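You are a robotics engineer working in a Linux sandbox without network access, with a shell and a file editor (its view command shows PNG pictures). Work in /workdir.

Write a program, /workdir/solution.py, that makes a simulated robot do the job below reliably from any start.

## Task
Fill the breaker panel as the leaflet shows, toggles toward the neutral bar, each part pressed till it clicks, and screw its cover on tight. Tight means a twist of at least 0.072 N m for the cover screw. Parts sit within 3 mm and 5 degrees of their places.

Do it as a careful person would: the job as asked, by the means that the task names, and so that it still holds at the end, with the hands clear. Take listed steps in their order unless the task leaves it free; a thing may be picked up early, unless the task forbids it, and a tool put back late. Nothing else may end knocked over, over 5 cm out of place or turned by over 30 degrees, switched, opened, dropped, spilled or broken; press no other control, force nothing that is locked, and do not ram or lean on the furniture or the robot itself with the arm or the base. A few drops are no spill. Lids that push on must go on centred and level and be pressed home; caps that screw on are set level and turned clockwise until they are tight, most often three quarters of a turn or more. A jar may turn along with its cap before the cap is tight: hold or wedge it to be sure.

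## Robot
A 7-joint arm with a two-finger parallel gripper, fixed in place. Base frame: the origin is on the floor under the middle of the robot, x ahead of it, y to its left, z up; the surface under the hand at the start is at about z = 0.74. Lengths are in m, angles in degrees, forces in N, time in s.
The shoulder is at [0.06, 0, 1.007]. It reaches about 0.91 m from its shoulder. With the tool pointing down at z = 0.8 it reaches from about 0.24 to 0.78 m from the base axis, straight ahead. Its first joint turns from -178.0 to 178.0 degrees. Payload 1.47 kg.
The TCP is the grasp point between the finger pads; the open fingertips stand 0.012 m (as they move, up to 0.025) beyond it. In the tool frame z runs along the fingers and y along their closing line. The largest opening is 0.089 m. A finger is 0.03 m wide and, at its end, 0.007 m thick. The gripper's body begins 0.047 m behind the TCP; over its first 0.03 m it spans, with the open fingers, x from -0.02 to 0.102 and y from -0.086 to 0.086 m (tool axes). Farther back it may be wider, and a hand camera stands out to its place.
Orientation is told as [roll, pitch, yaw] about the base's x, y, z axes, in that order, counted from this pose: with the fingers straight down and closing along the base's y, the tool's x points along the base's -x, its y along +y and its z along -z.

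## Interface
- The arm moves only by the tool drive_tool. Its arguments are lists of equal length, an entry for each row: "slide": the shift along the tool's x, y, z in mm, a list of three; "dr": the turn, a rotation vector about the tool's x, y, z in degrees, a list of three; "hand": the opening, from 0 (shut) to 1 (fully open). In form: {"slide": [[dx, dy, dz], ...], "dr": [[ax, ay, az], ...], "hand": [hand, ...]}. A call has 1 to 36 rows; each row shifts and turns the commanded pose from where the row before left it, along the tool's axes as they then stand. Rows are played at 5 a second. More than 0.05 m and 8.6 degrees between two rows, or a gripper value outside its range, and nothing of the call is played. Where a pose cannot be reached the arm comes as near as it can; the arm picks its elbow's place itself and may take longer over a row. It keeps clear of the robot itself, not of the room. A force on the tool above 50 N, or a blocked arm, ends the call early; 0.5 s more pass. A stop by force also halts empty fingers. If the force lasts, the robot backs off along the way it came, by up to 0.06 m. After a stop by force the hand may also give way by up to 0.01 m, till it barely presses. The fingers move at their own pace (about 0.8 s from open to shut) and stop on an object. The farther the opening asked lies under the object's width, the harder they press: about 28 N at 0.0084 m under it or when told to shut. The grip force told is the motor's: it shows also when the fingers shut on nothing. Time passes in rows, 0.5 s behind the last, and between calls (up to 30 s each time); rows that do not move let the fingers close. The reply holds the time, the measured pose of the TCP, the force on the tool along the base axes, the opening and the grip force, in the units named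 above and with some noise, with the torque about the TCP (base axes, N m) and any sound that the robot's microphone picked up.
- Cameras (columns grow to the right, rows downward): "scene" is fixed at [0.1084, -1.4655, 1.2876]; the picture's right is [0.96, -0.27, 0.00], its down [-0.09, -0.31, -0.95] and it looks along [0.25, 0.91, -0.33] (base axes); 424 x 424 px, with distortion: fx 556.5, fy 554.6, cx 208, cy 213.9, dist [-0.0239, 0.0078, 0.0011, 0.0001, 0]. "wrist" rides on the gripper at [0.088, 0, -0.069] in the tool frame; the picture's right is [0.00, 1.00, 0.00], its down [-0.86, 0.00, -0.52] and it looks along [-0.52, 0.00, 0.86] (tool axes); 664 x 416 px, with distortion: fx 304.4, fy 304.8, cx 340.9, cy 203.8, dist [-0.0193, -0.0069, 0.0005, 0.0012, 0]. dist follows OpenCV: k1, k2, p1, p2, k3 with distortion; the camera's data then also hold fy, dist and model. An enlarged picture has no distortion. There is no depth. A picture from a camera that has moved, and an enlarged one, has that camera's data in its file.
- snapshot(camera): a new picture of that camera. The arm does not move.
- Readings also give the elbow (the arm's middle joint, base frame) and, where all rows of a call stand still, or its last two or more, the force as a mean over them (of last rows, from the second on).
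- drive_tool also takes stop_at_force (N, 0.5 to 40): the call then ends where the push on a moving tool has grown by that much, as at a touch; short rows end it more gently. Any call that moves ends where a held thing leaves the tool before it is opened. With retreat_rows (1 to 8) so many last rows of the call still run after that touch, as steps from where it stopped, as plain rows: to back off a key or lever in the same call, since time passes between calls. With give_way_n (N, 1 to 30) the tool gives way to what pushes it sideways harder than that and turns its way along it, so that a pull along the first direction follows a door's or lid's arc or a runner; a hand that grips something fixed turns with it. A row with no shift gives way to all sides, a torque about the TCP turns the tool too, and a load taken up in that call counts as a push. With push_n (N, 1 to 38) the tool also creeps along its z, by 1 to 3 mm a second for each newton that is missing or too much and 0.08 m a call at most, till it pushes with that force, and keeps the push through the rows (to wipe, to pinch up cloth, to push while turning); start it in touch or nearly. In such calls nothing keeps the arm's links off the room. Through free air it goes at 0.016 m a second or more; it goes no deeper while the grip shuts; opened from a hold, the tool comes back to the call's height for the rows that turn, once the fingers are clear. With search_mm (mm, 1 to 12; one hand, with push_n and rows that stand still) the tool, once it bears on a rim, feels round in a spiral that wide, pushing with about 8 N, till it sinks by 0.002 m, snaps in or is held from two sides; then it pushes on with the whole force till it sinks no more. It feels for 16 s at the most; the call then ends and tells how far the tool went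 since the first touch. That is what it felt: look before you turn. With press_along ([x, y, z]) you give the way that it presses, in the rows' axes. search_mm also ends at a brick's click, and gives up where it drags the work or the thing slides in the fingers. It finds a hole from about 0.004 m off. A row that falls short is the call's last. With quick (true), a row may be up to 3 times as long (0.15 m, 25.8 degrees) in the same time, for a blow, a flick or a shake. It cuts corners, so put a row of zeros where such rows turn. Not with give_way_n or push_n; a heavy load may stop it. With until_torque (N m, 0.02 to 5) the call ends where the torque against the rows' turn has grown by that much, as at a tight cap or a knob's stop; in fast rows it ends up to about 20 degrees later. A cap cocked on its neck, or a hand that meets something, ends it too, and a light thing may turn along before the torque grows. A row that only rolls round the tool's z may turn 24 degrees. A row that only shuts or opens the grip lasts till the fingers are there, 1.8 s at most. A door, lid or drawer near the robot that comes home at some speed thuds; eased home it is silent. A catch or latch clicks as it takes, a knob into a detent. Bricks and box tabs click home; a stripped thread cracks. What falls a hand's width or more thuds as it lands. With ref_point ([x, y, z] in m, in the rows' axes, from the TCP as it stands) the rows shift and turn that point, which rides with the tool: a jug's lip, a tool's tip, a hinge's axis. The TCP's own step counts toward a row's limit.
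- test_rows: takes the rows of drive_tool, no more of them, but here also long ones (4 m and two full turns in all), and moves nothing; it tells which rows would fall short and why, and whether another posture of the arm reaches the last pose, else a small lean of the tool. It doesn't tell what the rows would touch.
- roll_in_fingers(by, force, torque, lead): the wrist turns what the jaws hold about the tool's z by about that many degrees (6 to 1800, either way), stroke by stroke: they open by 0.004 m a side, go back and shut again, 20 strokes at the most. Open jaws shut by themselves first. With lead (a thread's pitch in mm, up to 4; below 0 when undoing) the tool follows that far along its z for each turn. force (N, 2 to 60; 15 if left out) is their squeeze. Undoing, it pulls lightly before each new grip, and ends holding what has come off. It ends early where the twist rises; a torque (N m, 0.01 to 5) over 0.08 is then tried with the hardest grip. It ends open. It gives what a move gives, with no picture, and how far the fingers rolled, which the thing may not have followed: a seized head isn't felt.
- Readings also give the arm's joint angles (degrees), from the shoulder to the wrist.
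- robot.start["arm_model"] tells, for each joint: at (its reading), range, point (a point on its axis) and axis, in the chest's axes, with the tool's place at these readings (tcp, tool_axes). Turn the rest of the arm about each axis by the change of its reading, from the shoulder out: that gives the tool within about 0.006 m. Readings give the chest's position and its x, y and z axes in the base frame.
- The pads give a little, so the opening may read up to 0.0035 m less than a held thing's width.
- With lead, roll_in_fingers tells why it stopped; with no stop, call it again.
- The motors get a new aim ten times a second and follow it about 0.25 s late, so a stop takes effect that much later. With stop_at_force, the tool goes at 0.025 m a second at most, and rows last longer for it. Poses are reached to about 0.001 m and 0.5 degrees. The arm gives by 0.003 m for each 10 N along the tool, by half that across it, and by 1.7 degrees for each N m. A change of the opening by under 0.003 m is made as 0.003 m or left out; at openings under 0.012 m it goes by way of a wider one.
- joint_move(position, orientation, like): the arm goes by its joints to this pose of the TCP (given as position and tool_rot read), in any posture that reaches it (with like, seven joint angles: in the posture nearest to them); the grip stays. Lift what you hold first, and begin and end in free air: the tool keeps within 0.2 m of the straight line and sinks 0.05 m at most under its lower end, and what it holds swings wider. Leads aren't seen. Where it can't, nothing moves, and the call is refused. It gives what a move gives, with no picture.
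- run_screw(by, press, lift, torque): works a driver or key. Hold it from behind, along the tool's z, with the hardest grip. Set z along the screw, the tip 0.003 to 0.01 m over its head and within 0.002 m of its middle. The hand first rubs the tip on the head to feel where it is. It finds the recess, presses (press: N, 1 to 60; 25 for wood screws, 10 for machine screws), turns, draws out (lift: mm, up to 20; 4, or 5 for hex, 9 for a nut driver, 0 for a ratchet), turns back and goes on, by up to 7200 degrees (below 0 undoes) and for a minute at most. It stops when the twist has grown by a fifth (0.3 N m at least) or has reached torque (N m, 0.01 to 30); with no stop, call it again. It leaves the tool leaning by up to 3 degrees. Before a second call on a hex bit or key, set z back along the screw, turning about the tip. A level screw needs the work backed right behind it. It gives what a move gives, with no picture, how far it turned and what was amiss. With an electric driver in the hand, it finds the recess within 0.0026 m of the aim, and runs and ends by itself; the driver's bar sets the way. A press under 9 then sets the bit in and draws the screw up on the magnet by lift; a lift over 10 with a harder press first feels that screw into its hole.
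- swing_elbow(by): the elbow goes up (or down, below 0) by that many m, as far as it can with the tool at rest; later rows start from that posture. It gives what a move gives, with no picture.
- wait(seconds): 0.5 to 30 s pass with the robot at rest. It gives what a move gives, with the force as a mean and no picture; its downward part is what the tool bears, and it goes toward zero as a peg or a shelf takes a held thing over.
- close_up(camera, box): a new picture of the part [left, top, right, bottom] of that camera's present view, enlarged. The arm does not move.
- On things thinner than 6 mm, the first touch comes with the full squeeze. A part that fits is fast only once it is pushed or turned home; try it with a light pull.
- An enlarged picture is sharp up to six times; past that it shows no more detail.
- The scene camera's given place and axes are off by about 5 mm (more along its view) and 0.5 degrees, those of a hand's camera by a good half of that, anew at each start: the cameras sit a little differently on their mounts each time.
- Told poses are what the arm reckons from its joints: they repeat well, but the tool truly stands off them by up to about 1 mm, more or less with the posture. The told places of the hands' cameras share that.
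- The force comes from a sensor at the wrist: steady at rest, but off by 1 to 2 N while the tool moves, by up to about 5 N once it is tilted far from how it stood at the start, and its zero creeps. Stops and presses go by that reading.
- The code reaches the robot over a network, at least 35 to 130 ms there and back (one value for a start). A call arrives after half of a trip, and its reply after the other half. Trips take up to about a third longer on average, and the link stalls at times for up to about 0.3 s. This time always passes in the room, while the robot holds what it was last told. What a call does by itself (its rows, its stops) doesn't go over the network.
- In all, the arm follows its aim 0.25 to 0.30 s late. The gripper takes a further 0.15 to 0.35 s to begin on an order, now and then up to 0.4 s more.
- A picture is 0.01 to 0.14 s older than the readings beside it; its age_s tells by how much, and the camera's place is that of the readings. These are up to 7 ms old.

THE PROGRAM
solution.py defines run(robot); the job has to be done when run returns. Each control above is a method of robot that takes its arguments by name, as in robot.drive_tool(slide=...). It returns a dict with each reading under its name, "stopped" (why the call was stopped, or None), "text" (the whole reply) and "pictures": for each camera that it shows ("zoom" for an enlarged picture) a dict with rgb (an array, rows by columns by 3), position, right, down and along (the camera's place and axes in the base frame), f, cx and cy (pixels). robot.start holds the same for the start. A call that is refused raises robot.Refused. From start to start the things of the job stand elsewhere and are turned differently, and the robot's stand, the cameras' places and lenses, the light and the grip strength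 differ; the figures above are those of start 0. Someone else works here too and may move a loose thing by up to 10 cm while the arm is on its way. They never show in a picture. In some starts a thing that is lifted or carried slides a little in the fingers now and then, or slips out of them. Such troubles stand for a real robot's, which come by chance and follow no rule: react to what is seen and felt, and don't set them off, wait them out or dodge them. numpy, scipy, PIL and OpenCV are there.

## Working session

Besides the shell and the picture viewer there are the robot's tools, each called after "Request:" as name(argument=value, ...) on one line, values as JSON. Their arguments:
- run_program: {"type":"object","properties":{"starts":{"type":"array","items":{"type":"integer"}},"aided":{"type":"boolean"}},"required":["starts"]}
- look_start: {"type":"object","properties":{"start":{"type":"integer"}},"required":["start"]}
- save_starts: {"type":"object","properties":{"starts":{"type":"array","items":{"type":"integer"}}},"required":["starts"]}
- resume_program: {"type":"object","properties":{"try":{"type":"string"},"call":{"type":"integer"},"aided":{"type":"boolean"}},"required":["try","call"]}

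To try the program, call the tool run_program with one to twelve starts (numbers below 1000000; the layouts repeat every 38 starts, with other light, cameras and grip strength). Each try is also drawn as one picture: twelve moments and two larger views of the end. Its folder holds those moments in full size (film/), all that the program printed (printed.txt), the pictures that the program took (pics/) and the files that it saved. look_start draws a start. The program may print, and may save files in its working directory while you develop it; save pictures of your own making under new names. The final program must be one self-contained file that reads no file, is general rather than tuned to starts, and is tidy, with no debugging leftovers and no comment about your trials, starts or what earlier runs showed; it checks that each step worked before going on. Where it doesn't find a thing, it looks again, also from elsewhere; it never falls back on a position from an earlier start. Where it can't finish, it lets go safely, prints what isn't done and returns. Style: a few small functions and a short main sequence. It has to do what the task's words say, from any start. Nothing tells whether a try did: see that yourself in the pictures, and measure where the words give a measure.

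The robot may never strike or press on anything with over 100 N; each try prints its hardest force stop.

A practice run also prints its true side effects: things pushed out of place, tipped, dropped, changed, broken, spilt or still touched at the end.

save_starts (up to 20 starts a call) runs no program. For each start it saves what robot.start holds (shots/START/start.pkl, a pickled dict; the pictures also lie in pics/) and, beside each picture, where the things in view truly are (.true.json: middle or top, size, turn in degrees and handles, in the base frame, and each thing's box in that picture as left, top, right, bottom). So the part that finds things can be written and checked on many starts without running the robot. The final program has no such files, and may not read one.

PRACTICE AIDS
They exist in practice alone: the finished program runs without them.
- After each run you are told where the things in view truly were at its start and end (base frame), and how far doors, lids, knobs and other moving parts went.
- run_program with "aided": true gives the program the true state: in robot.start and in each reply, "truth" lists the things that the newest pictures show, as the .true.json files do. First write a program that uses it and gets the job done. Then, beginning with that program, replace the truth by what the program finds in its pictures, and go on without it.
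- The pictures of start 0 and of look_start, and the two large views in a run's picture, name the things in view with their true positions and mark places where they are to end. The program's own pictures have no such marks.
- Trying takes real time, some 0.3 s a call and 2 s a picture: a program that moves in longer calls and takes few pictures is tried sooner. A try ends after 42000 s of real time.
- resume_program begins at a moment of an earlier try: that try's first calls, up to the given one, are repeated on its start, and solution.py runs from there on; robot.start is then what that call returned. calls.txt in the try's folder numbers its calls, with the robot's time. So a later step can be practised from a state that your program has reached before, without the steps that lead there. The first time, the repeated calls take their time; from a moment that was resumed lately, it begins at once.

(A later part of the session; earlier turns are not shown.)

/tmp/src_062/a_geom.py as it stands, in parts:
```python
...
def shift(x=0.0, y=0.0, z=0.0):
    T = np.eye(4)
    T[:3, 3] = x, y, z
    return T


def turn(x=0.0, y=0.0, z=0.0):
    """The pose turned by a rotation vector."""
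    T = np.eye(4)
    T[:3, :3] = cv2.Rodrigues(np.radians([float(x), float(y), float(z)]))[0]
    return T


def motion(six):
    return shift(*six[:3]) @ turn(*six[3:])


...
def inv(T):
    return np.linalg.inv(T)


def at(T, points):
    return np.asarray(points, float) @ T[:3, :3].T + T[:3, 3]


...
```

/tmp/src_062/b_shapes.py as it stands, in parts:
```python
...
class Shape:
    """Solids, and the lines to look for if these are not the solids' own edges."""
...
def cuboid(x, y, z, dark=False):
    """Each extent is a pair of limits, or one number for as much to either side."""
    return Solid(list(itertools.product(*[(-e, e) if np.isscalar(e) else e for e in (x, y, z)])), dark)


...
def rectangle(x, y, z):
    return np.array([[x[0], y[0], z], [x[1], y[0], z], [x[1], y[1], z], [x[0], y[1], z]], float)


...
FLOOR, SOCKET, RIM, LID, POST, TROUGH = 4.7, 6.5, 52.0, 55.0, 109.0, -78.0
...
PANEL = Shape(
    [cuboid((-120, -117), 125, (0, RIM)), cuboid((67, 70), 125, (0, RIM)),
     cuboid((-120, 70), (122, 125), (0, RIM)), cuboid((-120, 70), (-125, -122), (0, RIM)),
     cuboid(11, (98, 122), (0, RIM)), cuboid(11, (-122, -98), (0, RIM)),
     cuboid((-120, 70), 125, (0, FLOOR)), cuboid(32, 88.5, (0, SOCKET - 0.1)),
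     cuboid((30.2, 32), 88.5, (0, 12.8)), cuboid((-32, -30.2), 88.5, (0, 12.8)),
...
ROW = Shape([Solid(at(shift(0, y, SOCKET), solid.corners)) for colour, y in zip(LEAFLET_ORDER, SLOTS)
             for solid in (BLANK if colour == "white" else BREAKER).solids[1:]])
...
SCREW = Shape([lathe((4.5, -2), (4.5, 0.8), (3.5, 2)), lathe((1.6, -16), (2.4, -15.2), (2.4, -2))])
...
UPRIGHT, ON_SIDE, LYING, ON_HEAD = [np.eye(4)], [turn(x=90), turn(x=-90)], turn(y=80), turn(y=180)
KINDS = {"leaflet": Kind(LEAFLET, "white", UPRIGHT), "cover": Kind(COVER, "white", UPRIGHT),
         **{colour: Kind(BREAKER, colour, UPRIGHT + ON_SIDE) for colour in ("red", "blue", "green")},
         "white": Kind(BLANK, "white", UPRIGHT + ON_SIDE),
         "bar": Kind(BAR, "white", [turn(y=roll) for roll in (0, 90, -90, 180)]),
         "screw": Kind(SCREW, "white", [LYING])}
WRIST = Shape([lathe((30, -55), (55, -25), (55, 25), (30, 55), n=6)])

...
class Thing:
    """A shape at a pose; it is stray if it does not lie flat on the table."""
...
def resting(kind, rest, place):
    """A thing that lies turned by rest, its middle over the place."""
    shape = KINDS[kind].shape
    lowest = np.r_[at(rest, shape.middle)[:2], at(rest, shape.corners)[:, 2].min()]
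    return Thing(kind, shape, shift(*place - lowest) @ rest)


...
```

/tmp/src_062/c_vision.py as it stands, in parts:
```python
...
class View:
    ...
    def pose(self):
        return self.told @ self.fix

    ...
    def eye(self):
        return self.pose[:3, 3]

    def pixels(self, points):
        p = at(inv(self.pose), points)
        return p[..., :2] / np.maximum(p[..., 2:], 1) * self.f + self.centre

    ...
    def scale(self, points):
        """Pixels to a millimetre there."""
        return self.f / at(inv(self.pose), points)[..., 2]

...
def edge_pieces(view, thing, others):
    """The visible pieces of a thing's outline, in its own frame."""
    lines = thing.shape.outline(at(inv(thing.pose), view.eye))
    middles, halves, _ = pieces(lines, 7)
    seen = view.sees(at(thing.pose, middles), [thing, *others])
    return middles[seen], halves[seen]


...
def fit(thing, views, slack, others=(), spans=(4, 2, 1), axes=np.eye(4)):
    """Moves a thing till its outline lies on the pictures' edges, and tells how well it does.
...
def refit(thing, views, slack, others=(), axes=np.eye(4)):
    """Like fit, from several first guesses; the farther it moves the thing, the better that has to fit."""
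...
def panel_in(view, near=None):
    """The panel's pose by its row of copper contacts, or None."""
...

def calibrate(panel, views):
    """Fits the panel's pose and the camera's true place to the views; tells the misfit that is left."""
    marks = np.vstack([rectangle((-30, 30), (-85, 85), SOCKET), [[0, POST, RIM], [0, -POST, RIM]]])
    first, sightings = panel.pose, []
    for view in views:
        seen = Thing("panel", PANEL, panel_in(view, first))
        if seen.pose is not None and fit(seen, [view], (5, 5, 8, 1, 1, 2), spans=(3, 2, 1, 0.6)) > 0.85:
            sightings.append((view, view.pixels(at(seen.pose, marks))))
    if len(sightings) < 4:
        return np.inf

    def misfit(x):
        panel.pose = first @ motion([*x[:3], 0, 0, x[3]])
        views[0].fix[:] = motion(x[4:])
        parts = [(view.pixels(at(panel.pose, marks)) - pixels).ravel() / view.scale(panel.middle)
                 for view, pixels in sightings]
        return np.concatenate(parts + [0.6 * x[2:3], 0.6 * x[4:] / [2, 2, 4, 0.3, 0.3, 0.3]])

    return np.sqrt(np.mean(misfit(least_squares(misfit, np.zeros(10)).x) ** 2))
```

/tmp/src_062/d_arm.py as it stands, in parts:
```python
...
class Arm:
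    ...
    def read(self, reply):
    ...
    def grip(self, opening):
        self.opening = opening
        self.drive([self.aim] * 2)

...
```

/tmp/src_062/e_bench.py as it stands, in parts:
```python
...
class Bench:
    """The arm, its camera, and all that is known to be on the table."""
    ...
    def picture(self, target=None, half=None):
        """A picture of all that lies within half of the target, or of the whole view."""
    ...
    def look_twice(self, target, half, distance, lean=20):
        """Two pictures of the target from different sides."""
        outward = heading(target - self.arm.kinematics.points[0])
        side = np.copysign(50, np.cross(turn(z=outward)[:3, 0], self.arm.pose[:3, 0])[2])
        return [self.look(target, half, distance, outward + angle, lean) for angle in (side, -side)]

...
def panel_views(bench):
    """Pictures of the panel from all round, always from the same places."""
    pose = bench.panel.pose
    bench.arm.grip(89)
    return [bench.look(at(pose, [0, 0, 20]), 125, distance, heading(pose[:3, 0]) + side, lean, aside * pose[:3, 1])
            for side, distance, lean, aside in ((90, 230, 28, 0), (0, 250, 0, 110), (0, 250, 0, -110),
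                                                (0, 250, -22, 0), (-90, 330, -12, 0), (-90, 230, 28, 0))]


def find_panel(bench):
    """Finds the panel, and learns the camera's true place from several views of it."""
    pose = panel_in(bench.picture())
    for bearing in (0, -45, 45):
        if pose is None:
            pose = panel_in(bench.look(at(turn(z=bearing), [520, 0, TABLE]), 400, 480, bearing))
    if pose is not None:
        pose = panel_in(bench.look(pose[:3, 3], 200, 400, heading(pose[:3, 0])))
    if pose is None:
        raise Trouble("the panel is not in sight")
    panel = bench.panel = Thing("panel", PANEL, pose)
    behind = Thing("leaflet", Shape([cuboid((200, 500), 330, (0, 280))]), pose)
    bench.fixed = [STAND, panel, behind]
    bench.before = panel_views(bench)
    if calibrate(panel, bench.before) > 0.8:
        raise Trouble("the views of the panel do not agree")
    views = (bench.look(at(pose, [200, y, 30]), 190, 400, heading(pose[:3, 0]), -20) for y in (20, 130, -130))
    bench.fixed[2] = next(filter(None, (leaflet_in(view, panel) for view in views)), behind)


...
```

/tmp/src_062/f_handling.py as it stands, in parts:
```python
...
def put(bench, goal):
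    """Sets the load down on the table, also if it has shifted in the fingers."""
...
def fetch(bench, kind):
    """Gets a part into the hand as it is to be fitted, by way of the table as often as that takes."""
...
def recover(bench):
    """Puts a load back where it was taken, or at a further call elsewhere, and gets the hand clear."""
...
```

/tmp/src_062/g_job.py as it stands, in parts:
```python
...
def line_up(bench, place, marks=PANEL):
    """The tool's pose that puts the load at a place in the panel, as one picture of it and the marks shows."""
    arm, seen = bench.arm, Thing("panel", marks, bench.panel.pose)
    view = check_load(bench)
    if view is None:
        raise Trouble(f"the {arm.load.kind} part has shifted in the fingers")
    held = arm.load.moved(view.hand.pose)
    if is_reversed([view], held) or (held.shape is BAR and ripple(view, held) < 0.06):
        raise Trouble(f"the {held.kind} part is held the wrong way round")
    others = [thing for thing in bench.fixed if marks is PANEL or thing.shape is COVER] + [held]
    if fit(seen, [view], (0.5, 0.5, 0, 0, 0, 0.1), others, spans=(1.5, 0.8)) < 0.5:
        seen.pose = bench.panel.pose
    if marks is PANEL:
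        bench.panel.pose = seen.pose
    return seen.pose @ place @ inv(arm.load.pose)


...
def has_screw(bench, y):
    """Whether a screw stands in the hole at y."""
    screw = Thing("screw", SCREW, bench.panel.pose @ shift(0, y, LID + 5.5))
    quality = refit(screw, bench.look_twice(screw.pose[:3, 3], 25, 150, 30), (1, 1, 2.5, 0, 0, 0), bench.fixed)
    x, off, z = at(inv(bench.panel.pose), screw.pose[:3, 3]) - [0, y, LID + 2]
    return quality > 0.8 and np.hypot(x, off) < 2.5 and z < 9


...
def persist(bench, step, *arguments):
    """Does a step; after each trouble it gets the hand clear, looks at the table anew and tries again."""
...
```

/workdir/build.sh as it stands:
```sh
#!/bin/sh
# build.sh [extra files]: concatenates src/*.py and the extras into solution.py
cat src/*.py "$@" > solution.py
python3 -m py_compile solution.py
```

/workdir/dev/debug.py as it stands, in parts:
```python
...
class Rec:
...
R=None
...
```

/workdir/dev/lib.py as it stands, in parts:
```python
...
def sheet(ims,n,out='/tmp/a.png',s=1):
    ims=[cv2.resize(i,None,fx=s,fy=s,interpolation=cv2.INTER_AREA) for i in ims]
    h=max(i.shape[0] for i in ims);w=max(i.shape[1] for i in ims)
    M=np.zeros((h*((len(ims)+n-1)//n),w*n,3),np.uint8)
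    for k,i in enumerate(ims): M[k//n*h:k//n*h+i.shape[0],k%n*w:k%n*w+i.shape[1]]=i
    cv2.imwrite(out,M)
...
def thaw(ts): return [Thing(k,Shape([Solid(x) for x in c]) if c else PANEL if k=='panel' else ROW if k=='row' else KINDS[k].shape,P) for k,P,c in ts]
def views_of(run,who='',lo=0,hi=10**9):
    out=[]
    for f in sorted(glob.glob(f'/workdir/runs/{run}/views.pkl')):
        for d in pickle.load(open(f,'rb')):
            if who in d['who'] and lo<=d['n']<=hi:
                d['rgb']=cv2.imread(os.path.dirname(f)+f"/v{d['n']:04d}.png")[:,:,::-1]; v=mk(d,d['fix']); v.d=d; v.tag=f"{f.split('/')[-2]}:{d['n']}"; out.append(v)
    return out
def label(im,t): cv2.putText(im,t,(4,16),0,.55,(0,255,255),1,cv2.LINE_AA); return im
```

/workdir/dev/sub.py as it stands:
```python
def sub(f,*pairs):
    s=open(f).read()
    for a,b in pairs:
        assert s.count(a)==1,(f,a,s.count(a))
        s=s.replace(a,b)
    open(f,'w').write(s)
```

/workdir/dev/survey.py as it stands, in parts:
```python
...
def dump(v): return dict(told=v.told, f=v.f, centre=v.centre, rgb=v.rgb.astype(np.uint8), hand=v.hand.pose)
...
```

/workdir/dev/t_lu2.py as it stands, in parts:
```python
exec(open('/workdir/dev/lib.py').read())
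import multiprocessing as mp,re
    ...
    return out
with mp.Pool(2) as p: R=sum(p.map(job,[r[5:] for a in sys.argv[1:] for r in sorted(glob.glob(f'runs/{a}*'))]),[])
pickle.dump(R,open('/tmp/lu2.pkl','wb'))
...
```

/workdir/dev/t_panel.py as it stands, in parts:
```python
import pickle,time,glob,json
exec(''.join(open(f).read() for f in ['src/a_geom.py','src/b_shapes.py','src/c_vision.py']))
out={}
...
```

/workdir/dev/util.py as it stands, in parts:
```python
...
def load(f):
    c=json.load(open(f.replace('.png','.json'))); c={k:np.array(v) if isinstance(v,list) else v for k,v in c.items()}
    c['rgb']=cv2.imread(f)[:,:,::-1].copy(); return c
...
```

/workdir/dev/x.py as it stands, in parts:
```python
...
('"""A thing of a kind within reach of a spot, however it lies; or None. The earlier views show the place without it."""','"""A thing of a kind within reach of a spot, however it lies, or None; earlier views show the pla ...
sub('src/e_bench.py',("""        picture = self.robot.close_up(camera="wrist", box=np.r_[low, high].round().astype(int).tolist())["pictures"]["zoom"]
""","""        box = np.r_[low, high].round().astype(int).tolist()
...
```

```bash
cd /workdir; cat > dev/t_lu3.py <<'E'
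exec(open('/workdir/dev/lib.py').read())
ims=[]
for tag in sys.argv[1:]:
    run,n=tag.split(':'); v=views_of(run,'',int(n),int(n))[0]
    f=[f for f in v.d['fits'] if f[0]=='row'][0]; T=thaw(v.d['things']); h=v.d['fits'][0]; held=Thing(h[0],KINDS[h[0]].shape,h[2])
    others=[t for t in T if t.kind=='cover' and t.pose[2,3]>780]+[held]
    t=Thing('panel',ROW,f[1].copy()); q=refit(t,[v],(2.1,2.1,0,0,0,.1),others,axes=f[1])
    print(tag,f[1][:3,3].round(1),t.pose[:3,3].round(1))
    for P,qq in((f[2],f[3]),(t.pose,q)):
        im=np.ascontiguousarray(v.rgb[:,:,::-1]); x=Thing('p',ROW,P); m,hh=edge_pieces(v,x,others)
        for a,b in zip(v.pixels(at(P,m-hh)),v.pixels(at(P,m+hh))): cv2.line(im,tuple((a*16).round().astype(int)),tuple((b*16).round().astype(int)),(0,255,255),1,cv2.LINE_AA,4)
        ims.append(label(im,f'{tag} {qq:.2f}'))
sheet(ims,2)
E
python3 dev/t_lu3.py 062_start231:428 062_start231:631 059_start194:614; grep -E "calibrate|line_up" runs/062_start231/log.txt | head -32 | cut -c1-90
```

```text
062_start231:428 [361.7 462.  739.9] [364.3 464.  739.9]
062_start231:631 [361.7 462.  739.9] [364.6 463.1 739.9]
059_start194:614 [484.8 -81.1 739.1] [485.1 -79.4 739.1]
[16 24.2] calibrate 0.34 [363.5, 463.4, 739.9, 0.0, 0.0, 45.0]
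[82 176.2] fit line_up panel q 1.0 [1.3, -0.0, 0.0, 0.0, 0.0, -0.4]
[84 178.9] fit line_up panel q 1.0 [-0.2, -0.1, 0.0, 0.0, 0.0, 0.1]
[143 304.0] fit line_up panel q 1.0 [-1.0, -0.7, 0.0, 0.0, 0.0, 0.1]
[145 306.6] fit line_up panel q 0.9 [-0.6, 1.0, 0.0, 0.0, 0.0, 0.0]
[178 375.0] fit line_up panel q 1.0 [0.7, 0.6, 0.0, 0.0, 0.0, 0.0]
[180 379.4] fit line_up panel q 0.92 [-0.5, -0.6, 0.0, 0.0, 0.0, 0.1]
[186 385.2] fit line_up panel q 0.85 [0.4, 1.7, 0.0, 0.0, 0.0, -0.0]
[191 390.0] fit line_up panel q 0.96 [-0.2, -2.2, 0.0, 0.0, 0.0, 0.0]
[223 453.9] fit line_up panel q 1.0 [0.8, 0.0, 0.0, 0.0, 0.0, -0.0]
[225 458.1] fit line_up panel q 0.89 [-0.7, 0.4, 0.0, 0.0, 0.0, 0.0]
[231 463.6] fit line_up panel q 0.87 [-0.4, -2.1, 0.0, 0.0, 0.0, -0.0]
[252 494.1] fit line_up panel q 0.73 [-1.3, 0.2, 0.0, 0.0, 0.0, 0.0]
[254 498.7] fit line_up panel q 0.67 [-0.3, 0.3, 0.0, 0.0, 0.0, 0.0]
[287 568.0] fit line_up panel q 0.71 [-0.4, 0.2, 0.0, 0.0, 0.0, 0.0]
[289 572.6] fit line_up panel q 0.73 [0.8, -0.6, 0.0, 0.0, 0.0, -0.0]
[320 639.1] fit line_up panel q 0.63 [-0.4, 0.6, 0.0, 0.0, 0.0, 0.0]
[322 643.6] fit line_up panel q 0.56 [-0.1, -0.2, 0.0, 0.0, 0.0, -0.0]
[327 648.0] fit line_up panel q 0.59 [0.0, -0.0, 0.0, 0.0, 0.0, -0.0]
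[402 779.3] fit line_up panel q 0.61 [0.3, 0.1, 0.0, 0.0, 0.0, 0.0]
[404 784.0] fit line_up panel q 0.53 [0.1, -0.1, 0.0, 0.0, 0.0, -0.0]
[409 789.0] fit line_up panel q 0.5 [-0.1, 0.1, 0.0, 0.0, 0.0, 0.0]
[428 823.3] fit line_up panel q 0.65 [-0.6, -1.1, 0.0, 0.0, 0.0, -0.1]
[430 826.9] fit line_up panel q 0.68 [0.0, -1.3, 0.0, 0.0, 0.0, -0.1]
[461 883.9] fit line_up panel q 0.81 [0.5, 0.4, 0.0, 0.0, 0.0, 0.0]
[463 886.3] fit line_up panel q 0.87 [-0.1, 0.4, 0.0, 0.0, 0.0, 0.0]
[523 969.1] fit line_up panel q 0.72 [1.8, -0.4, 0.0, 0.0, 0.0, -0.0]
[525 970.7] fit line_up panel q 0.79 [1.8, 0.0, 0.0, 0.0, 0.0, 0.0]
[629 1112.9] fit line_up panel q 0.65 [0.5, -1.2, 0.0, 0.0, 0.0, -0.0]
[631 1114.8] fit line_up panel q 0.54 [0.0, -1.8, 0.0, 0.0, 0.0, -0.0]
[735 1262.0] fit line_up panel q 0.7 [0.1, -1.5, 0.0, 0.0, 0.0, 0.0]
[737 1263.8] fit line_up panel q 0.53 [0.5, -1.5, 0.0, 0.0, 0.0, 0.0]
```

View /tmp/a.png

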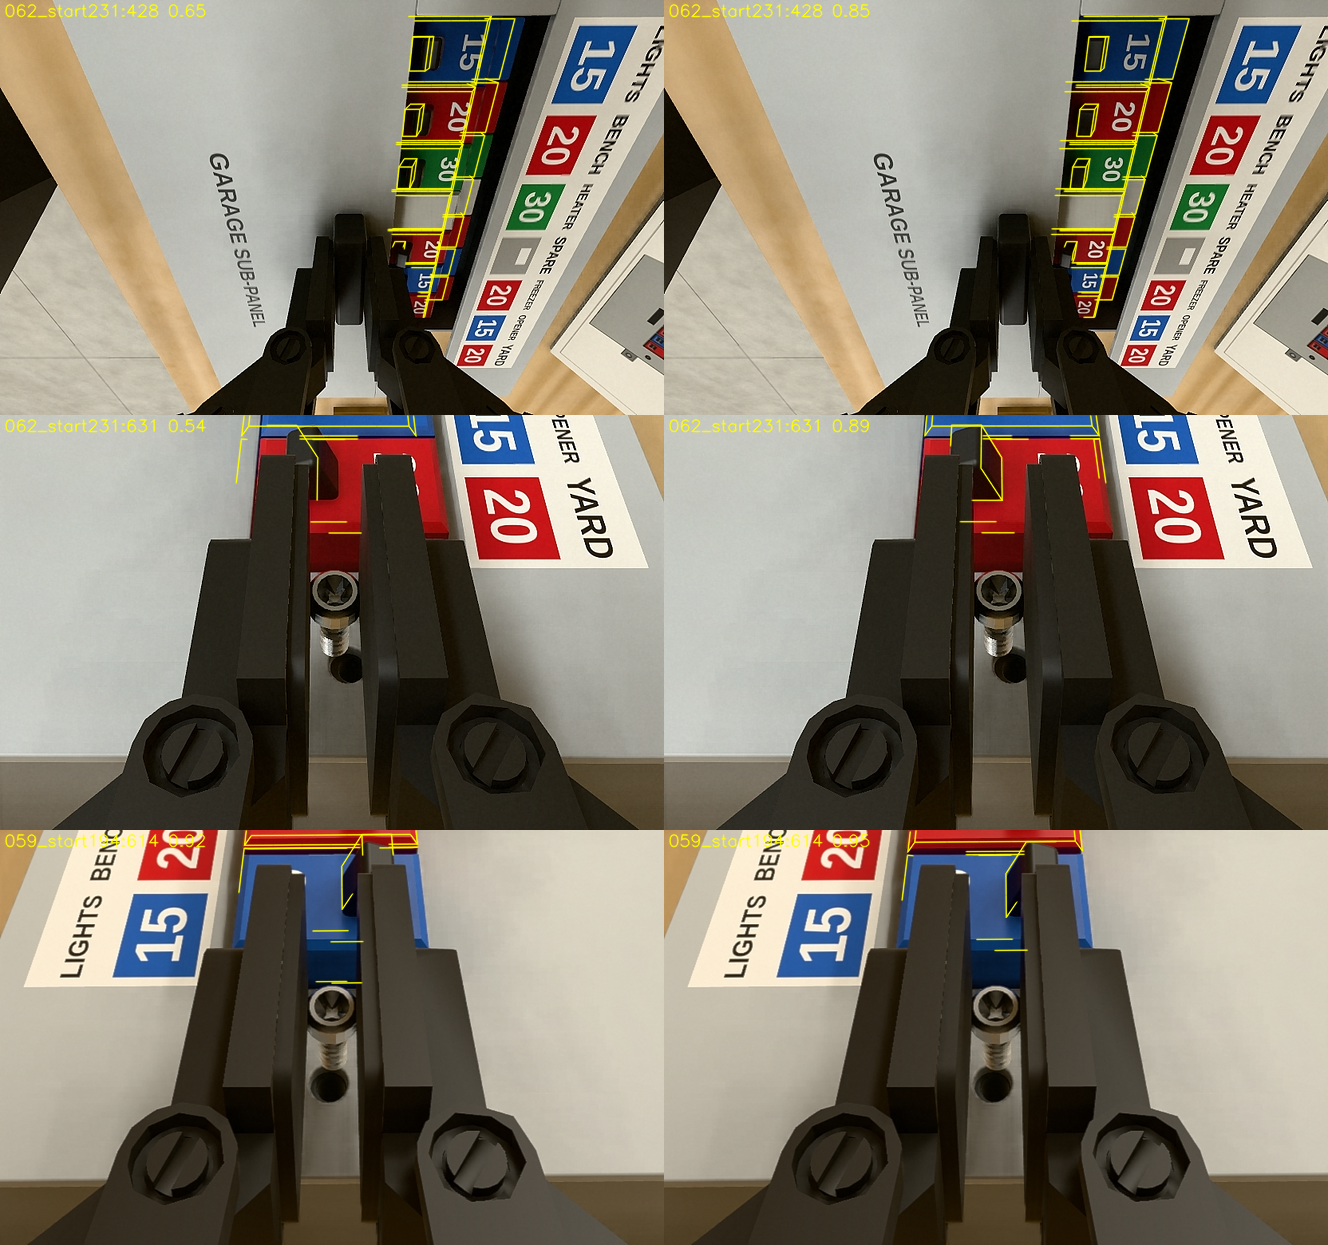

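```bash
cd /workdir; cat > dev/t_lu4.py <<'E'
exec(open('/workdir/dev/lib.py').read())
import multiprocessing as mp,re
def job(run):
    out=[]; base=None
    for v in views_of(run,'line_up'):
        F=[f for f in v.d['fits'] if f[0]=='panel']
        if not F: continue
        f=F[0]; T=thaw(v.d['things']); h=v.d['fits'][0]; held=Thing(h[0],KINDS[h[0]].shape,h[2]); base=f[1] if base is None else base
        fixed=T[:3]+[t for t in T[3:] if t.kind in KINDS and abs(at(inv(base),t.middle)[1])<100 and abs(at(inv(base),t.middle)[0]+30)<60]
        fixed[1].pose=base
        o=lambda P:(inv(base)@P)[:2,3].round(1).tolist()
        t=Thing('panel',PANEL,base.copy()); t0=time.process_time()
        q=refit(t,[v],(2.1,2.1,0,0,0,.1),fixed+[held],axes=base)
        out.append((v.tag,h[0],len(fixed)-3,round(float(f[3]),2),o(f[2]),round(float(q),2),o(t.pose),len(edge_pieces(v,t,fixed+[held])[0]),round(time.process_time()-t0,1)))
    return out
with mp.Pool(2) as p: R=sum(p.map(job,[r[5:] for a in sys.argv[1:] for r in sorted(glob.glob(f'runs/{a}*'))]),[])
pickle.dump(R,open('/tmp/lu4.pkl','wb'))
print(len(R),[np.percentile([r[i] for r in R],[0,5,25,50]).round(2).tolist() for i in(3,5,7)],'cpu',np.mean([r[-1] for r in R]))
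for r in R:
    if np.hypot(*np.subtract(r[4],r[6]))>.6 or r[5]<.75: print(*r)
E
time python3 dev/t_lu4.py 062 059
```

```text
364 [[0.5, 0.83, 0.92, 0.98], [0.83, 0.88, 0.93, 1.0], [16.0, 17.0, 33.75, 37.0]] cpu 0.2574175824175824
062_start231:252 white 4 0.73 [-2.6, -0.1] 1.0 [0.2, -0.1] 35 0.3
062_start231:254 white 4 0.67 [-2.5, 0.3] 0.89 [0.1, 0.3] 36 0.3
062_start231:287 red 5 0.71 [-2.6, 0.7] 1.0 [0.2, 0.7] 49 0.3
062_start231:289 red 5 0.73 [-2.4, -0.3] 0.96 [-0.1, -0.3] 40 0.3
062_start231:320 blue 6 0.63 [-2.3, 0.4] 1.0 [0.3, 0.4] 45 0.3
062_start231:322 blue 6 0.56 [-2.5, 0.4] 0.92 [-0.1, 0.4] 28 0.3
062_start231:327 blue 6 0.59 [-2.5, 0.4] 0.99 [0.3, 0.4] 32 0.3
062_start231:402 red 7 0.61 [-2.2, 0.2] 0.97 [-0.1, 0.2] 29 0.3
062_start231:404 red 7 0.53 [-2.2, 0.1] 1.0 [-0.3, 0.1] 16 0.3
062_start231:409 red 7 0.5 [-2.3, 0.2] 1.0 [-0.3, 0.2] 16 0.3
062_start236:630 bar 0 0.69 [-0.2, 2.2] 1.0 [2.6, 2.2] 67 0.3
062_start236:632 bar 0 0.69 [-0.4, 2.5] 1.0 [2.3, 2.5] 62 0.3
062_start236:679 blue 1 0.73 [-0.3, 0.8] 1.0 [-2.5, 0.7] 35 0.3
062_start236:681 blue 1 0.72 [-0.4, 1.3] 0.96 [-2.6, 1.3] 33 0.2
062_start236:686 blue 1 0.7 [-0.4, 1.5] 0.97 [-2.4, 1.5] 35 0.2
062_start236:691 blue 1 0.7 [-0.5, 1.3] 0.97 [-2.7, 1.3] 35 0.3
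062_start236:696 blue 1 0.68 [-0.5, 1.5] 0.93 [-2.4, 1.6] 35 0.2
062_start236:701 blue 1 0.68 [-0.6, 1.5] 0.93 [-2.6, 1.5] 35 0.2
real	0m53.585s
user	1m39.627s
sys	0m0.988s
```

```bash
cd /workdir; cat > dev/t_hs2.py <<'E'
exec(open('/workdir/dev/lib.py').read())
import multiprocessing as mp
def job(run):
    V=views_of(run,'has_screw'); out=[]
    for a,b in zip(V[::2],V[1::2]):
        if not b.d['fits']: continue
        f=b.d['fits'][0]; T=thaw(b.d['things']); fixed=[t for t in T if t.kind not in('screw','clutter')]
        if f[3]>.9 and a.d['n']%4: continue
        r=[]
        for v in(a,b):
            t=Thing('screw',SCREW,f[1].copy()); q=refit(t,[v],(2.1,2.1,2.5,0,0,0),fixed); r+=[round(float(q),2),(inv(f[1])@t.pose)[:3,3].round(1).tolist()]
        ims=[]
        for v in(a,b):
            c=v.pixels(f[1][:3,3]).round().astype(int); ims.append(cv2.resize(cv2.getRectSubPix(np.ascontiguousarray(v.rgb[:,:,::-1]),(180,180),(float(c[0]),float(c[1]))),(130,130)))
        out.append((b.tag,round(float(f[3]),2),*r,np.hstack(ims)))
    return out
with mp.Pool(2) as p: R=sum(p.map(job,[r[5:] for a in sys.argv[1:] for r in sorted(glob.glob(f'runs/{a}*_start*')) if os.path.exists(r+'/views.pkl')]),[])
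pickle.dump(R,open('/tmp/hs.pkl','wb'))
R.sort(key=lambda r:r[2]+r[4]); print(len(R))
for r in R[:30]: print(*r[:-1])
sheet([label(r[-1],f'{r[0][:3]}_{r[0][9:]} {r[1]} {r[2]} {r[4]}') for r in R[:30]],5)
E
time python3 dev/t_hs2.py 046 048 049 05 062
```

```text
69
052_start60:674 0.95 0.96 [1.4, -0.8, 1.8] 0.94 [0.0, 0.0, 2.5]
054_start155:438 0.96 0.93 [-0.1, 0.7, 1.8] 0.99 [-0.9, -0.3, -1.7]
059_start194:856 0.67 0.99 [-2.1, 2.1, -2.5] 0.94 [1.2, 1.5, 4.0]
059_start194:1299 0.74 0.96 [0.7, 0.3, 4.6] 0.97 [-1.6, 1.9, -1.9]
048_start42:730 0.96 0.99 [0.0, 0.0, 2.5] 0.95 [-0.5, -1.5, 4.0]
059_start152:846 0.98 0.95 [-0.9, 0.9, -0.7] 0.99 [-1.0, -1.2, -2.5]
059_start204:514 0.98 0.94 [-0.6, 1.4, -0.4] 1.0 [-0.2, -0.8, -1.8]
051_start20:514 0.97 0.99 [-3.0, 0.1, -3.1] 0.96 [-0.2, 1.0, 1.9]
051_start20:710 0.98 0.96 [-0.3, 0.0, 2.8] 0.99 [-2.8, -0.2, -4.2]
051_start23:562 0.97 1.0 [-1.4, -2.3, -2.8] 0.95 [-1.4, 0.0, 0.1]
051_start23:566 0.98 0.95 [1.0, -1.5, 4.1] 1.0 [-1.1, -4.4, -5.3]
051_start92:794 0.97 0.99 [2.1, -0.1, 3.6] 0.96 [-0.4, -2.1, 2.4]
059_start194:1069 0.89 0.95 [-0.6, 2.8, 2.2] 1.0 [-3.0, -0.1, -5.1]
059_start204:562 0.97 1.0 [-2.0, -1.8, -4.3] 0.95 [0.2, -1.4, 2.3]
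059_start204:566 0.96 0.95 [-0.7, -0.6, 1.5] 1.0 [-1.5, -2.3, -2.4]
062_start229:490 0.98 0.95 [-1.0, 1.2, -1.2] 1.0 [-1.0, -1.9, -3.5]
048_start54:822 0.99 0.99 [-1.2, -0.8, -1.5] 0.97 [-0.6, 1.0, -0.2]
049_start78:598 0.99 0.99 [2.2, -0.5, -0.5] 0.97 [0.0, -0.0, -2.5]
049_start82:658 0.98 0.99 [-1.2, -1.0, -2.8] 0.97 [0.6, -1.4, 3.7]
049_start83:558 0.99 1.0 [-0.0, 0.0, 0.0] 0.96 [-0.1, 0.2, 1.9]
051_start20:518 0.97 0.97 [-0.4, 1.4, 2.3] 0.99 [-0.6, -0.3, -1.5]
051_start25:710 0.99 0.99 [-2.1, -1.1, -3.7] 0.97 [-0.6, 1.7, -0.9]
052_start115:562 0.98 0.97 [0.7, -0.4, 1.4] 0.99 [-0.4, -1.6, -1.4]
052_start121:582 0.98 1.0 [-1.7, -2.2, -3.4] 0.96 [-0.3, -0.9, 2.8]
048_start42:734 0.98 0.97 [-0.1, -0.4, 2.1] 1.0 [-0.9, -1.9, -2.5]
048_start48:710 0.99 0.98 [0.9, -1.1, 2.9] 0.99 [-0.3, -3.2, -4.4]
048_start57:686 0.99 1.0 [-1.3, -2.8, -2.8] 0.97 [0.1, -1.2, 1.6]
048_start57:690 0.99 0.99 [0.2, -1.8, 2.2] 0.98 [0.4, -1.2, 1.7]
049_start83:562 0.99 0.99 [0.8, 0.8, 1.4] 0.98 [0.3, -0.3, -1.8]
051_start21:450 0.99 0.97 [1.0, 1.0, 1.9] 1.0 [-0.5, -1.3, -4.2]
real	1m9.491s
user	2m10.999s
sys	0m0.621s
```

View /tmp/a.png

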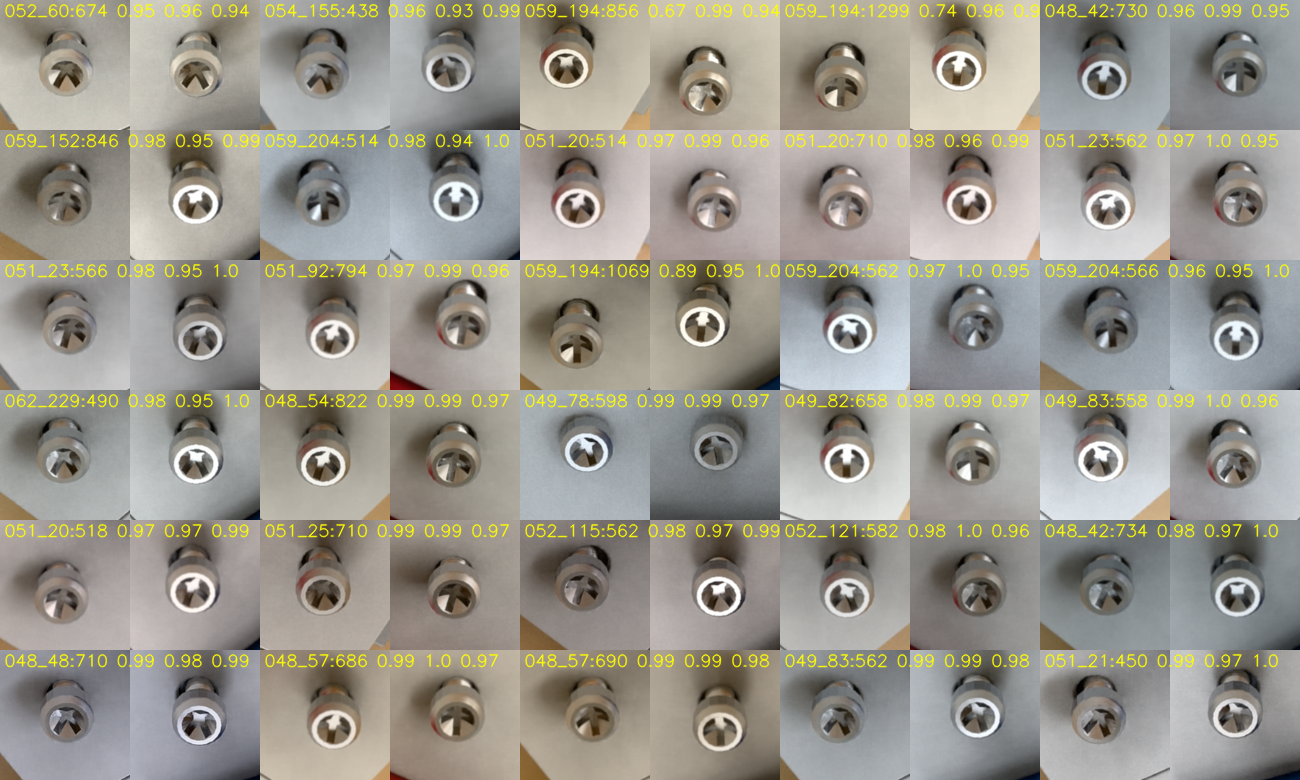

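```bash
cd /workdir; cat dev/sub.py; cat > /tmp/e.py <<'E'
exec(open('/workdir/dev/sub.py').read())
sub('src/b_shapes.py',('''WRIST = Shape(''','''# The outline of the fully open fingertips, as the wrist camera sees it.
TIP_LINES = np.array([[[-12, 44.5, 11.1], [12, 44.5, 11.1]], [[-14.4, 44.5, 8], [-14.4, 44.5, -22]],
                      [[15, 47.5, 11.2], [15, 51.5, 11.2]], [[15, 52.3, 10], [15, 52.3, -2]],
                      [[15, 53.1, -7], [15, 53.1, -21]]])
TIPS = Shape([cuboid(1, 1, 1)], np.vstack([TIP_LINES, TIP_LINES * [1, -1, 1]]))
WRIST = Shape('''))
s=open('src/c_vision.py').read(); i=s.index('def calibrate')
open('src/c_vision.py','w').write(s[:i]+'''def calibrate(panel, views, whole):
    """Fits the panel's pose and the camera's true place to views of the panel and a whole one with the open fingers.

    Tells the misfit that is left.
    """
    marks = np.vstack([rectangle((-30, 30), (-85, 85), SOCKET), [[0, POST, RIM], [0, -POST, RIM]]])
    first, sightings = panel.pose, []
    for view in views:
        seen = Thing("panel", PANEL, panel_in(view, first))
        if seen.pose is not None and fit(seen, [view], (5, 5, 8, 1, 1, 2), spans=(3, 2, 1, 0.6)) > 0.85:
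            sightings.append((view, panel, marks, view.pixels(at(seen.pose, marks)), 1))
    if len(sightings) < 4:
        return np.inf
    whole.free = np.ones_like(whole.free)
    seen, pads = Thing("tips", TIPS, whole.hand.pose), [[0, 44.5, 5], [0, -44.5, 5]]
    if refit(seen, [whole], (3, 3, 5, 0, 0, 0.3), axes=whole.pose) > 0.8:
        sightings.append((whole, Thing("tips", TIPS, whole.hand.pose), pads, whole.pixels(at(seen.pose, pads)), 2))

    def misfit(x):
        panel.pose = first @ motion([*x[:3], 0, 0, x[3]])
        whole.fix[:] = motion(x[4:])
        parts = [weight * (view.pixels(at(thing.pose, points)) - pixels).ravel() / view.scale(thing.middle)
                 for view, thing, points, pixels, weight in sightings]
        return np.concatenate(parts + [x[2:3], x[4:] / [3.5, 3.5, 6, 0.3, 0.3, 0.3]])

    return np.sqrt(np.mean(misfit(least_squares(misfit, np.zeros(10)).x) ** 2))
''')
sub('src/e_bench.py',('''    pose = panel_in(bench.picture())
''','''    bench.arm.grip(89)
    whole = bench.picture()
    pose = panel_in(whole)
'''),('calibrate(panel, bench.before) > 0.8','calibrate(panel, bench.before, whole) > 1.6'))
sub('src/g_job.py',('''    if fit(seen, [view], (0.5, 0.5, 0, 0, 0, 0.1), others, spans=(1.5, 0.8)) < 0.5:
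        seen.pose = bench.panel.pose
    if marks is PANEL:
        bench.panel.pose = seen.pose
''','''    if refit(seen, [view], (2.1, 2.1, 0, 0, 0, 0.1), others, seen.pose) < 0.6:
        seen.pose = bench.panel.pose
'''),('''    screw = Thing("screw", SCREW, bench.panel.pose @ shift(0, y, LID + 5.5))
    quality = refit(screw, bench.look_twice(screw.pose[:3, 3], 25, 150, 30), (1, 1, 2.5, 0, 0, 0), bench.fixed)
    x, off, z = at(inv(bench.panel.pose), screw.pose[:3, 3]) - [0, y, LID + 2]
    return quality > 0.8 and np.hypot(x, off) < 2.5 and z < 9
''','''    pose = bench.panel.pose @ shift(0, y, LID + 5.5)
    return all(refit(Thing("screw", SCREW, pose), [view], (2.1, 2.1, 2.5, 0, 0, 0), bench.fixed) > 0.87
               for view in bench.look_twice(pose[:3, 3], 25, 150, 30))
'''),('''        bench.before = panel_views(bench)
    fetch(bench, "screw")
''','''        bench.before = panel_views(bench)
    elif has_screw(bench, y):
        return
    fetch(bench, "screw")
'''))
E
python3 /tmp/e.py; grep -n "def resting" -A6 src/*.py
cat > dev/t_cal11.py <<'E'
exec(open('/workdir/dev/lib.py').read())
import multiprocessing as mp
np.set_printoptions(suppress=True,linewidth=170)
FI=pickle.load(open('/tmp/fi.pkl','rb'))
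def job(run):
    vs=views_of(run,'find_panel',0,20); whole=vs[0]; P=[v for v in vs if 'panel_views' in v.d['who']][:6]; out=[]
    if len(P)<6 or len(FI[run]['CL'])<4: return None
    for drop in ((),(0,),(5,),(0,5),(1,2)):
        fix=np.eye(4)
        for v in vs: v.fix=fix
        panel=Thing('panel',PANEL,thaw(P[0].d['things'])[1].pose.copy()); panel.pose[2,3]=740
        r=calibrate(panel,[v for k,v in enumerate(P) if k not in drop],whole)
        p=at(inv(FI[run]['mount']@fix),[[0,44.5,5],[0,-44.5,5]]); e=np.abs((p[:,:2]/p[:,2:]-FI[run]['dir'])*p[:,2:]).max()
        out.append(np.r_[r,panel.pose[2,3]-740,e,np.median([at(c['mount']@fix,c['cam'])-c['nominal'] for c in FI[run]['CL']],0)])
    return run,np.array(out)
with mp.Pool(2) as p: R=dict(filter(None,p.map(job,sorted(FI)[-60:])))
A=np.array(list(R.values())); print(len(A)); 
for k in range(5): print(k,'sd',A[:,k].std(0).round(2),'max',np.abs(A[:,k]).max(0).round(2))
for r in('062_start236','061_start208'): print(r,R[r].round(1).tolist())
E
time python3 dev/t_cal11.py
```

```text
def sub(f,*pairs):
    s=open(f).read()
    for a,b in pairs:
        assert s.count(a)==1,(f,a,s.count(a))
        s=s.replace(a,b)
    open(f,'w').write(s)
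src/b_shapes.py:209:def resting(kind, rest, place):
src/b_shapes.py-210-    """A thing that lies turned by rest, its middle over the place."""
src/b_shapes.py-211-    shape = KINDS[kind].shape
src/b_shapes.py-212-    lowest = np.r_[at(rest, shape.middle)[:2], at(rest, shape.corners)[:, 2].min()]
src/b_shapes.py-213-    return Thing(kind, shape, shift(*place - lowest) @ rest)
src/b_shapes.py-214-
src/b_shapes.py-215-
51
0 sd [0.11 0.4  0.15 0.59 0.24 0.55] max [0.89 1.47 0.76 2.66 0.57 2.63]
1 sd [0.11 0.36 0.14 0.55 0.26 0.51] max [0.88 1.19 0.66 2.42 0.57 2.32]
2 sd [0.1  0.39 0.18 0.64 0.27 0.56] max [0.86 1.5  0.75 2.76 0.64 2.89]
3 sd [0.1  0.3  0.18 0.59 0.32 0.48] max [0.86 1.11 0.83 2.32 0.68 2.3 ]
4 sd [0.1  0.41 0.14 0.58 0.27 0.55] max [0.83 1.53 0.71 2.6  0.54 2.56]
062_start236 [[0.9, 1.5, 0.4, 2.7, -0.1, -1.5], [0.9, 1.1, 0.5, 2.4, 0.2, -1.4], [0.9, 1.5, 0.7, 2.8, 0.4, -1.4], [0.9, 1.1, 0.8, 2.3, 0.7, -1.2], [0.8, 1.5, 0.6, 2.6, -0.3, -1.5]]
061_start208 [[0.5, -0.9, 0.3, -1.6, 0.2, 2.6], [0.5, -0.5, 0.3, -1.3, 0.3, 2.3], [0.5, -1.1, 0.2, -1.8, 0.4, 2.9], [0.4, -0.3, 0.4, -1.2, 0.6, 2.3], [0.5, -1.2, 0.4, -1.5, 0.0, 2.6]]
real	3m9.492s
user	6m4.837s
sys	0m2.183s
```

```bash
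cd /workdir; cat > dev/m16.py <<'E'
def run(robot):
    global R; R=Rec(robot); b=Bench(R); R.bench=b
    persist(b,begin); b.wanted=['cover']; persist(b,fit_cover); rng=np.random.default_rng(int(abs(robot.start['position'][1])*1e4))
    for y in (POST,-POST):
        print('empty',has_screw(b,y))
        try:
            fetch(b,'screw'); a=rng.uniform(0,360); d=rng.uniform(-4,4,2)
            g=resting('screw',turn(z=a)@LYING,at(b.panel.pose,[0,y,LID]))
            g.pose=shift(*(at(b.panel.pose,[d[0],y+d[1],0])-g.pose[:3,3])[:2])@g.pose
            b.loose.remove(put(b,g)); print('lying',has_screw(b,y))
        except Trouble as e: print(e); recover(b)
E
./build.sh dev/debug.py dev/m16.py
```

```text
(no output)
```

Request:
run_program(starts=[228,229,233,234])

```text
start 228: the program ran to its end; ended at 227 s after 107 calls; force stops 0; side effects: none; picture: runs/063_start228/film.png
truly, at the start (base frame, m): panel cover middle [0.521, 0.219, 0.75], turned 71.0 degrees; fifteen amp breaker middle [0.463, -0.371, 0.752], turned 20.0 degrees; twenty amp breaker middle [0.658, -0.102, 0.752], turned -25.0 degrees; thirty amp breaker middle [0.609, -0.637, 0.752], turned -41.0 degrees; blank filler middle [0.411, -0.581, 0.752], turned -123.0 degrees; twenty amp breaker middle [0.337, -0.219, 0.752], turned 91.0 degrees; fifteen amp breaker middle [0.364, -0.097, 0.752], turned 52.0 degrees; twenty amp breaker middle [0.664, -0.237, 0.752], turned -109.0 degrees; neutral bar middle [0.702, 0.13, 0.746], turned -94.0 degrees; cover screw middle [0.569, -0.298, 0.743], turned -3.0 degrees; cover screw middle [0.344, -0.341, 0.743], turned 116.0 degrees
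truly, at the end (base frame, m): panel cover middle [0.511, -0.13, 0.802], turned -90.0 degrees; fifteen amp breaker middle [0.463, -0.371, 0.752], turned 20.0 degrees; twenty amp breaker middle [0.658, -0.102, 0.752], turned -25.0 degrees; thirty amp breaker middle [0.609, -0.637, 0.752], turned -41.0 degrees; blank filler middle [0.411, -0.581, 0.752], turned -123.0 degrees; twenty amp breaker middle [0.337, -0.219, 0.752], turned 91.0 degrees; fifteen amp breaker middle [0.364, -0.097, 0.752], turned 52.0 degrees; twenty amp breaker middle [0.664, -0.237, 0.752], turned -109.0 degrees; neutral bar middle [0.702, 0.13, 0.746], turned -94.0 degrees; cover screw middle [0.309, -0.377, 0.743], turned -74.0 degrees; cross screwdriver middle [0.642, -0.418, 0.755], turned -108.0 degrees
empty False
lying False
empty False
the screw part has slipped out

start 229: the program ran to its end; ended at 205 s after 108 calls; force stops 0; side effects: none; picture: runs/063_start229/film.png
truly, at the start (base frame, m): panel cover middle [0.2, 0.489, 0.75], turned -12.0 degrees; fifteen amp breaker middle [0.86, 0.024, 0.752], turned -24.0 degrees; twenty amp breaker middle [0.673, 0.122, 0.752], turned 129.0 degrees; thirty amp breaker middle [0.554, 0.055, 0.752], turned 17.0 degrees; blank filler middle [0.759, -0.076, 0.752], turned 90.0 degrees; twenty amp breaker middle [0.732, -0.13, 0.752], turned -110.0 degrees; fifteen amp breaker middle [0.422, 0.141, 0.752], turned 152.0 degrees; twenty amp breaker middle [0.742, 0.303, 0.752], turned 89.0 degrees; neutral bar middle [0.4, 0.666, 0.746], turned -92.0 degrees; cover screw middle [0.571, 0.145, 0.744], turned -149.0 degrees; cover screw middle [0.677, 0.087, 0.744], turned 24.0 degrees
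truly, at the end (base frame, m): panel cover middle [0.488, 0.304, 0.802], turned -45.0 degrees; fifteen amp breaker middle [0.86, 0.024, 0.752], turned -24.0 degrees; twenty amp breaker middle [0.673, 0.122, 0.752], turned 129.0 degrees; thirty amp breaker middle [0.554, 0.055, 0.752], turned 17.0 degrees; blank filler middle [0.759, -0.076, 0.752], turned 90.0 degrees; twenty amp breaker middle [0.732, -0.13, 0.752], turned -110.0 degrees; fifteen amp breaker middle [0.422, 0.141, 0.752], turned 152.0 degrees; twenty amp breaker middle [0.742, 0.303, 0.752], turned 89.0 degrees; neutral bar middle [0.4, 0.666, 0.746], turned -92.0 degrees; cover screw middle [0.424, 0.405, 0.798], turned 42.0 degrees; cover screw middle [0.677, 0.087, 0.744], turned 24.0 degrees; cross screwdriver middle [0.756, 0.166, 0.755], turned -44.0 degrees; breaker panel leaflet middle [0.737, 0.54, 0.873], turned -45.0 degrees
Trouble: the cover part has slipped out.
empty False
lying True
empty False
no screw part is in sight

start 233: the program ran to its end; ended at 202 s after 98 calls; force stops 0; side effects: none; picture: runs/063_start233/film.png
truly, at the start (base frame, m): panel cover middle [0.162, 0.515, 0.75], turned -29.0 degrees; fifteen amp breaker middle [0.549, 0.451, 0.752], turned 97.0 degrees; twenty amp breaker middle [0.393, 0.112, 0.752], turned 62.0 degrees; thirty amp breaker middle [0.686, -0.014, 0.752], turned -44.0 degrees; blank filler middle [0.806, 0.069, 0.752], turned -48.0 degrees; twenty amp breaker middle [0.603, -0.074, 0.752], turned 117.0 degrees; fifteen amp breaker middle [0.552, 0.091, 0.752], turned 99.0 degrees; twenty amp breaker middle [0.305, 0.185, 0.752], turned -175.0 degrees; neutral bar middle [0.326, 0.644, 0.746], turned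 -75.0 degrees; cover screw middle [0.469, 0.17, 0.743], turned 134.0 degrees; cover screw middle [0.633, 0.229, 0.744], turned 144.0 degrees; cross screwdriver middle [0.681, 0.258, 0.755], turned -47.0 degrees
truly, at the end (base frame, m): panel cover middle [0.418, 0.376, 0.802], turned -45.0 degrees; fifteen amp breaker middle [0.549, 0.451, 0.752], turned 97.0 degrees; twenty amp breaker middle [0.393, 0.112, 0.752], turned 62.0 degrees; thirty amp breaker middle [0.686, -0.014, 0.752], turned -44.0 degrees; blank filler middle [0.806, 0.069, 0.752], turned -48.0 degrees; twenty amp breaker middle [0.603, -0.074, 0.752], turned 117.0 degrees; fifteen amp breaker middle [0.552, 0.091, 0.752], turned 99.0 degrees; twenty amp breaker middle [0.305, 0.185, 0.752], turned -175.0 degrees; neutral bar middle [0.326, 0.644, 0.746], turned -75.0 degrees; cover screw middle [0.517, 0.312, 0.798], turned 34.0 degrees; cover screw middle [0.364, 0.476, 0.798], turned -36.0 degrees; cross screwdriver middle [0.681, 0.258, 0.755], turned -47.0 degrees; breaker panel leaflet middle [0.618, 0.643, 0.873], turned -46.0 degrees
empty False
lying True
empty False
lying True

start 234: the program ran to its end; ended at 230 s after 105 calls; force stops 0; side effects: none; picture: runs/063_start234/film.png
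truly, at the start (base frame, m): panel cover middle [0.439, 0.248, 0.75], turned 138.0 degrees; fifteen amp breaker middle [0.375, -0.416, 0.752], turned -5.0 degrees; twenty amp breaker middle [0.446, -0.307, 0.752], turned 154.0 degrees; thirty amp breaker middle [0.372, -0.112, 0.776], turned 165.0 degrees; blank filler middle [0.547, -0.42, 0.752], turned 32.0 degrees; twenty amp breaker middle [0.326, -0.276, 0.752], turned -173.0 degrees; fifteen amp breaker middle [0.407, -0.555, 0.752], turned -77.0 degrees; twenty amp breaker middle [0.599, -0.589, 0.752], turned 16.0 degrees; neutral bar middle [0.663, 0.274, 0.746], turned -136.0 degrees; cover screw middle [0.555, -0.292, 0.743], turned -171.0 degrees; cover screw middle [0.662, -0.254, 0.743], turned 114.0 degrees; breaker panel leaflet middle [0.805, -0.052, 0.873], turned -85.0 degrees
truly, at the end (base frame, m): panel cover middle [0.511, -0.13, 0.802], turned -90.0 degrees; fifteen amp breaker middle [0.375, -0.416, 0.752], turned -5.0 degrees; twenty amp breaker middle [0.446, -0.307, 0.752], turned 154.0 degrees; thirty amp breaker middle [0.372, -0.112, 0.776], turned 165.0 degrees; blank filler middle [0.547, -0.42, 0.752], turned 32.0 degrees; twenty amp breaker middle [0.326, -0.276, 0.752], turned -173.0 degrees; fifteen amp breaker middle [0.407, -0.555, 0.752], turned -77.0 degrees; twenty amp breaker middle [0.599, -0.589, 0.752], turned 16.0 degrees; neutral bar middle [0.663, 0.274, 0.746], turned -136.0 degrees; cover screw middle [0.589, -0.318, 0.743], turned 98.0 degrees; cross screwdriver middle [0.673, -0.405, 0.755], turned -99.0 degrees; breaker panel leaflet middle [0.805, -0.052, 0.873], turned -85.0 degrees
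empty False
lying True
empty False
the screw part could not be gripped where it lay
```

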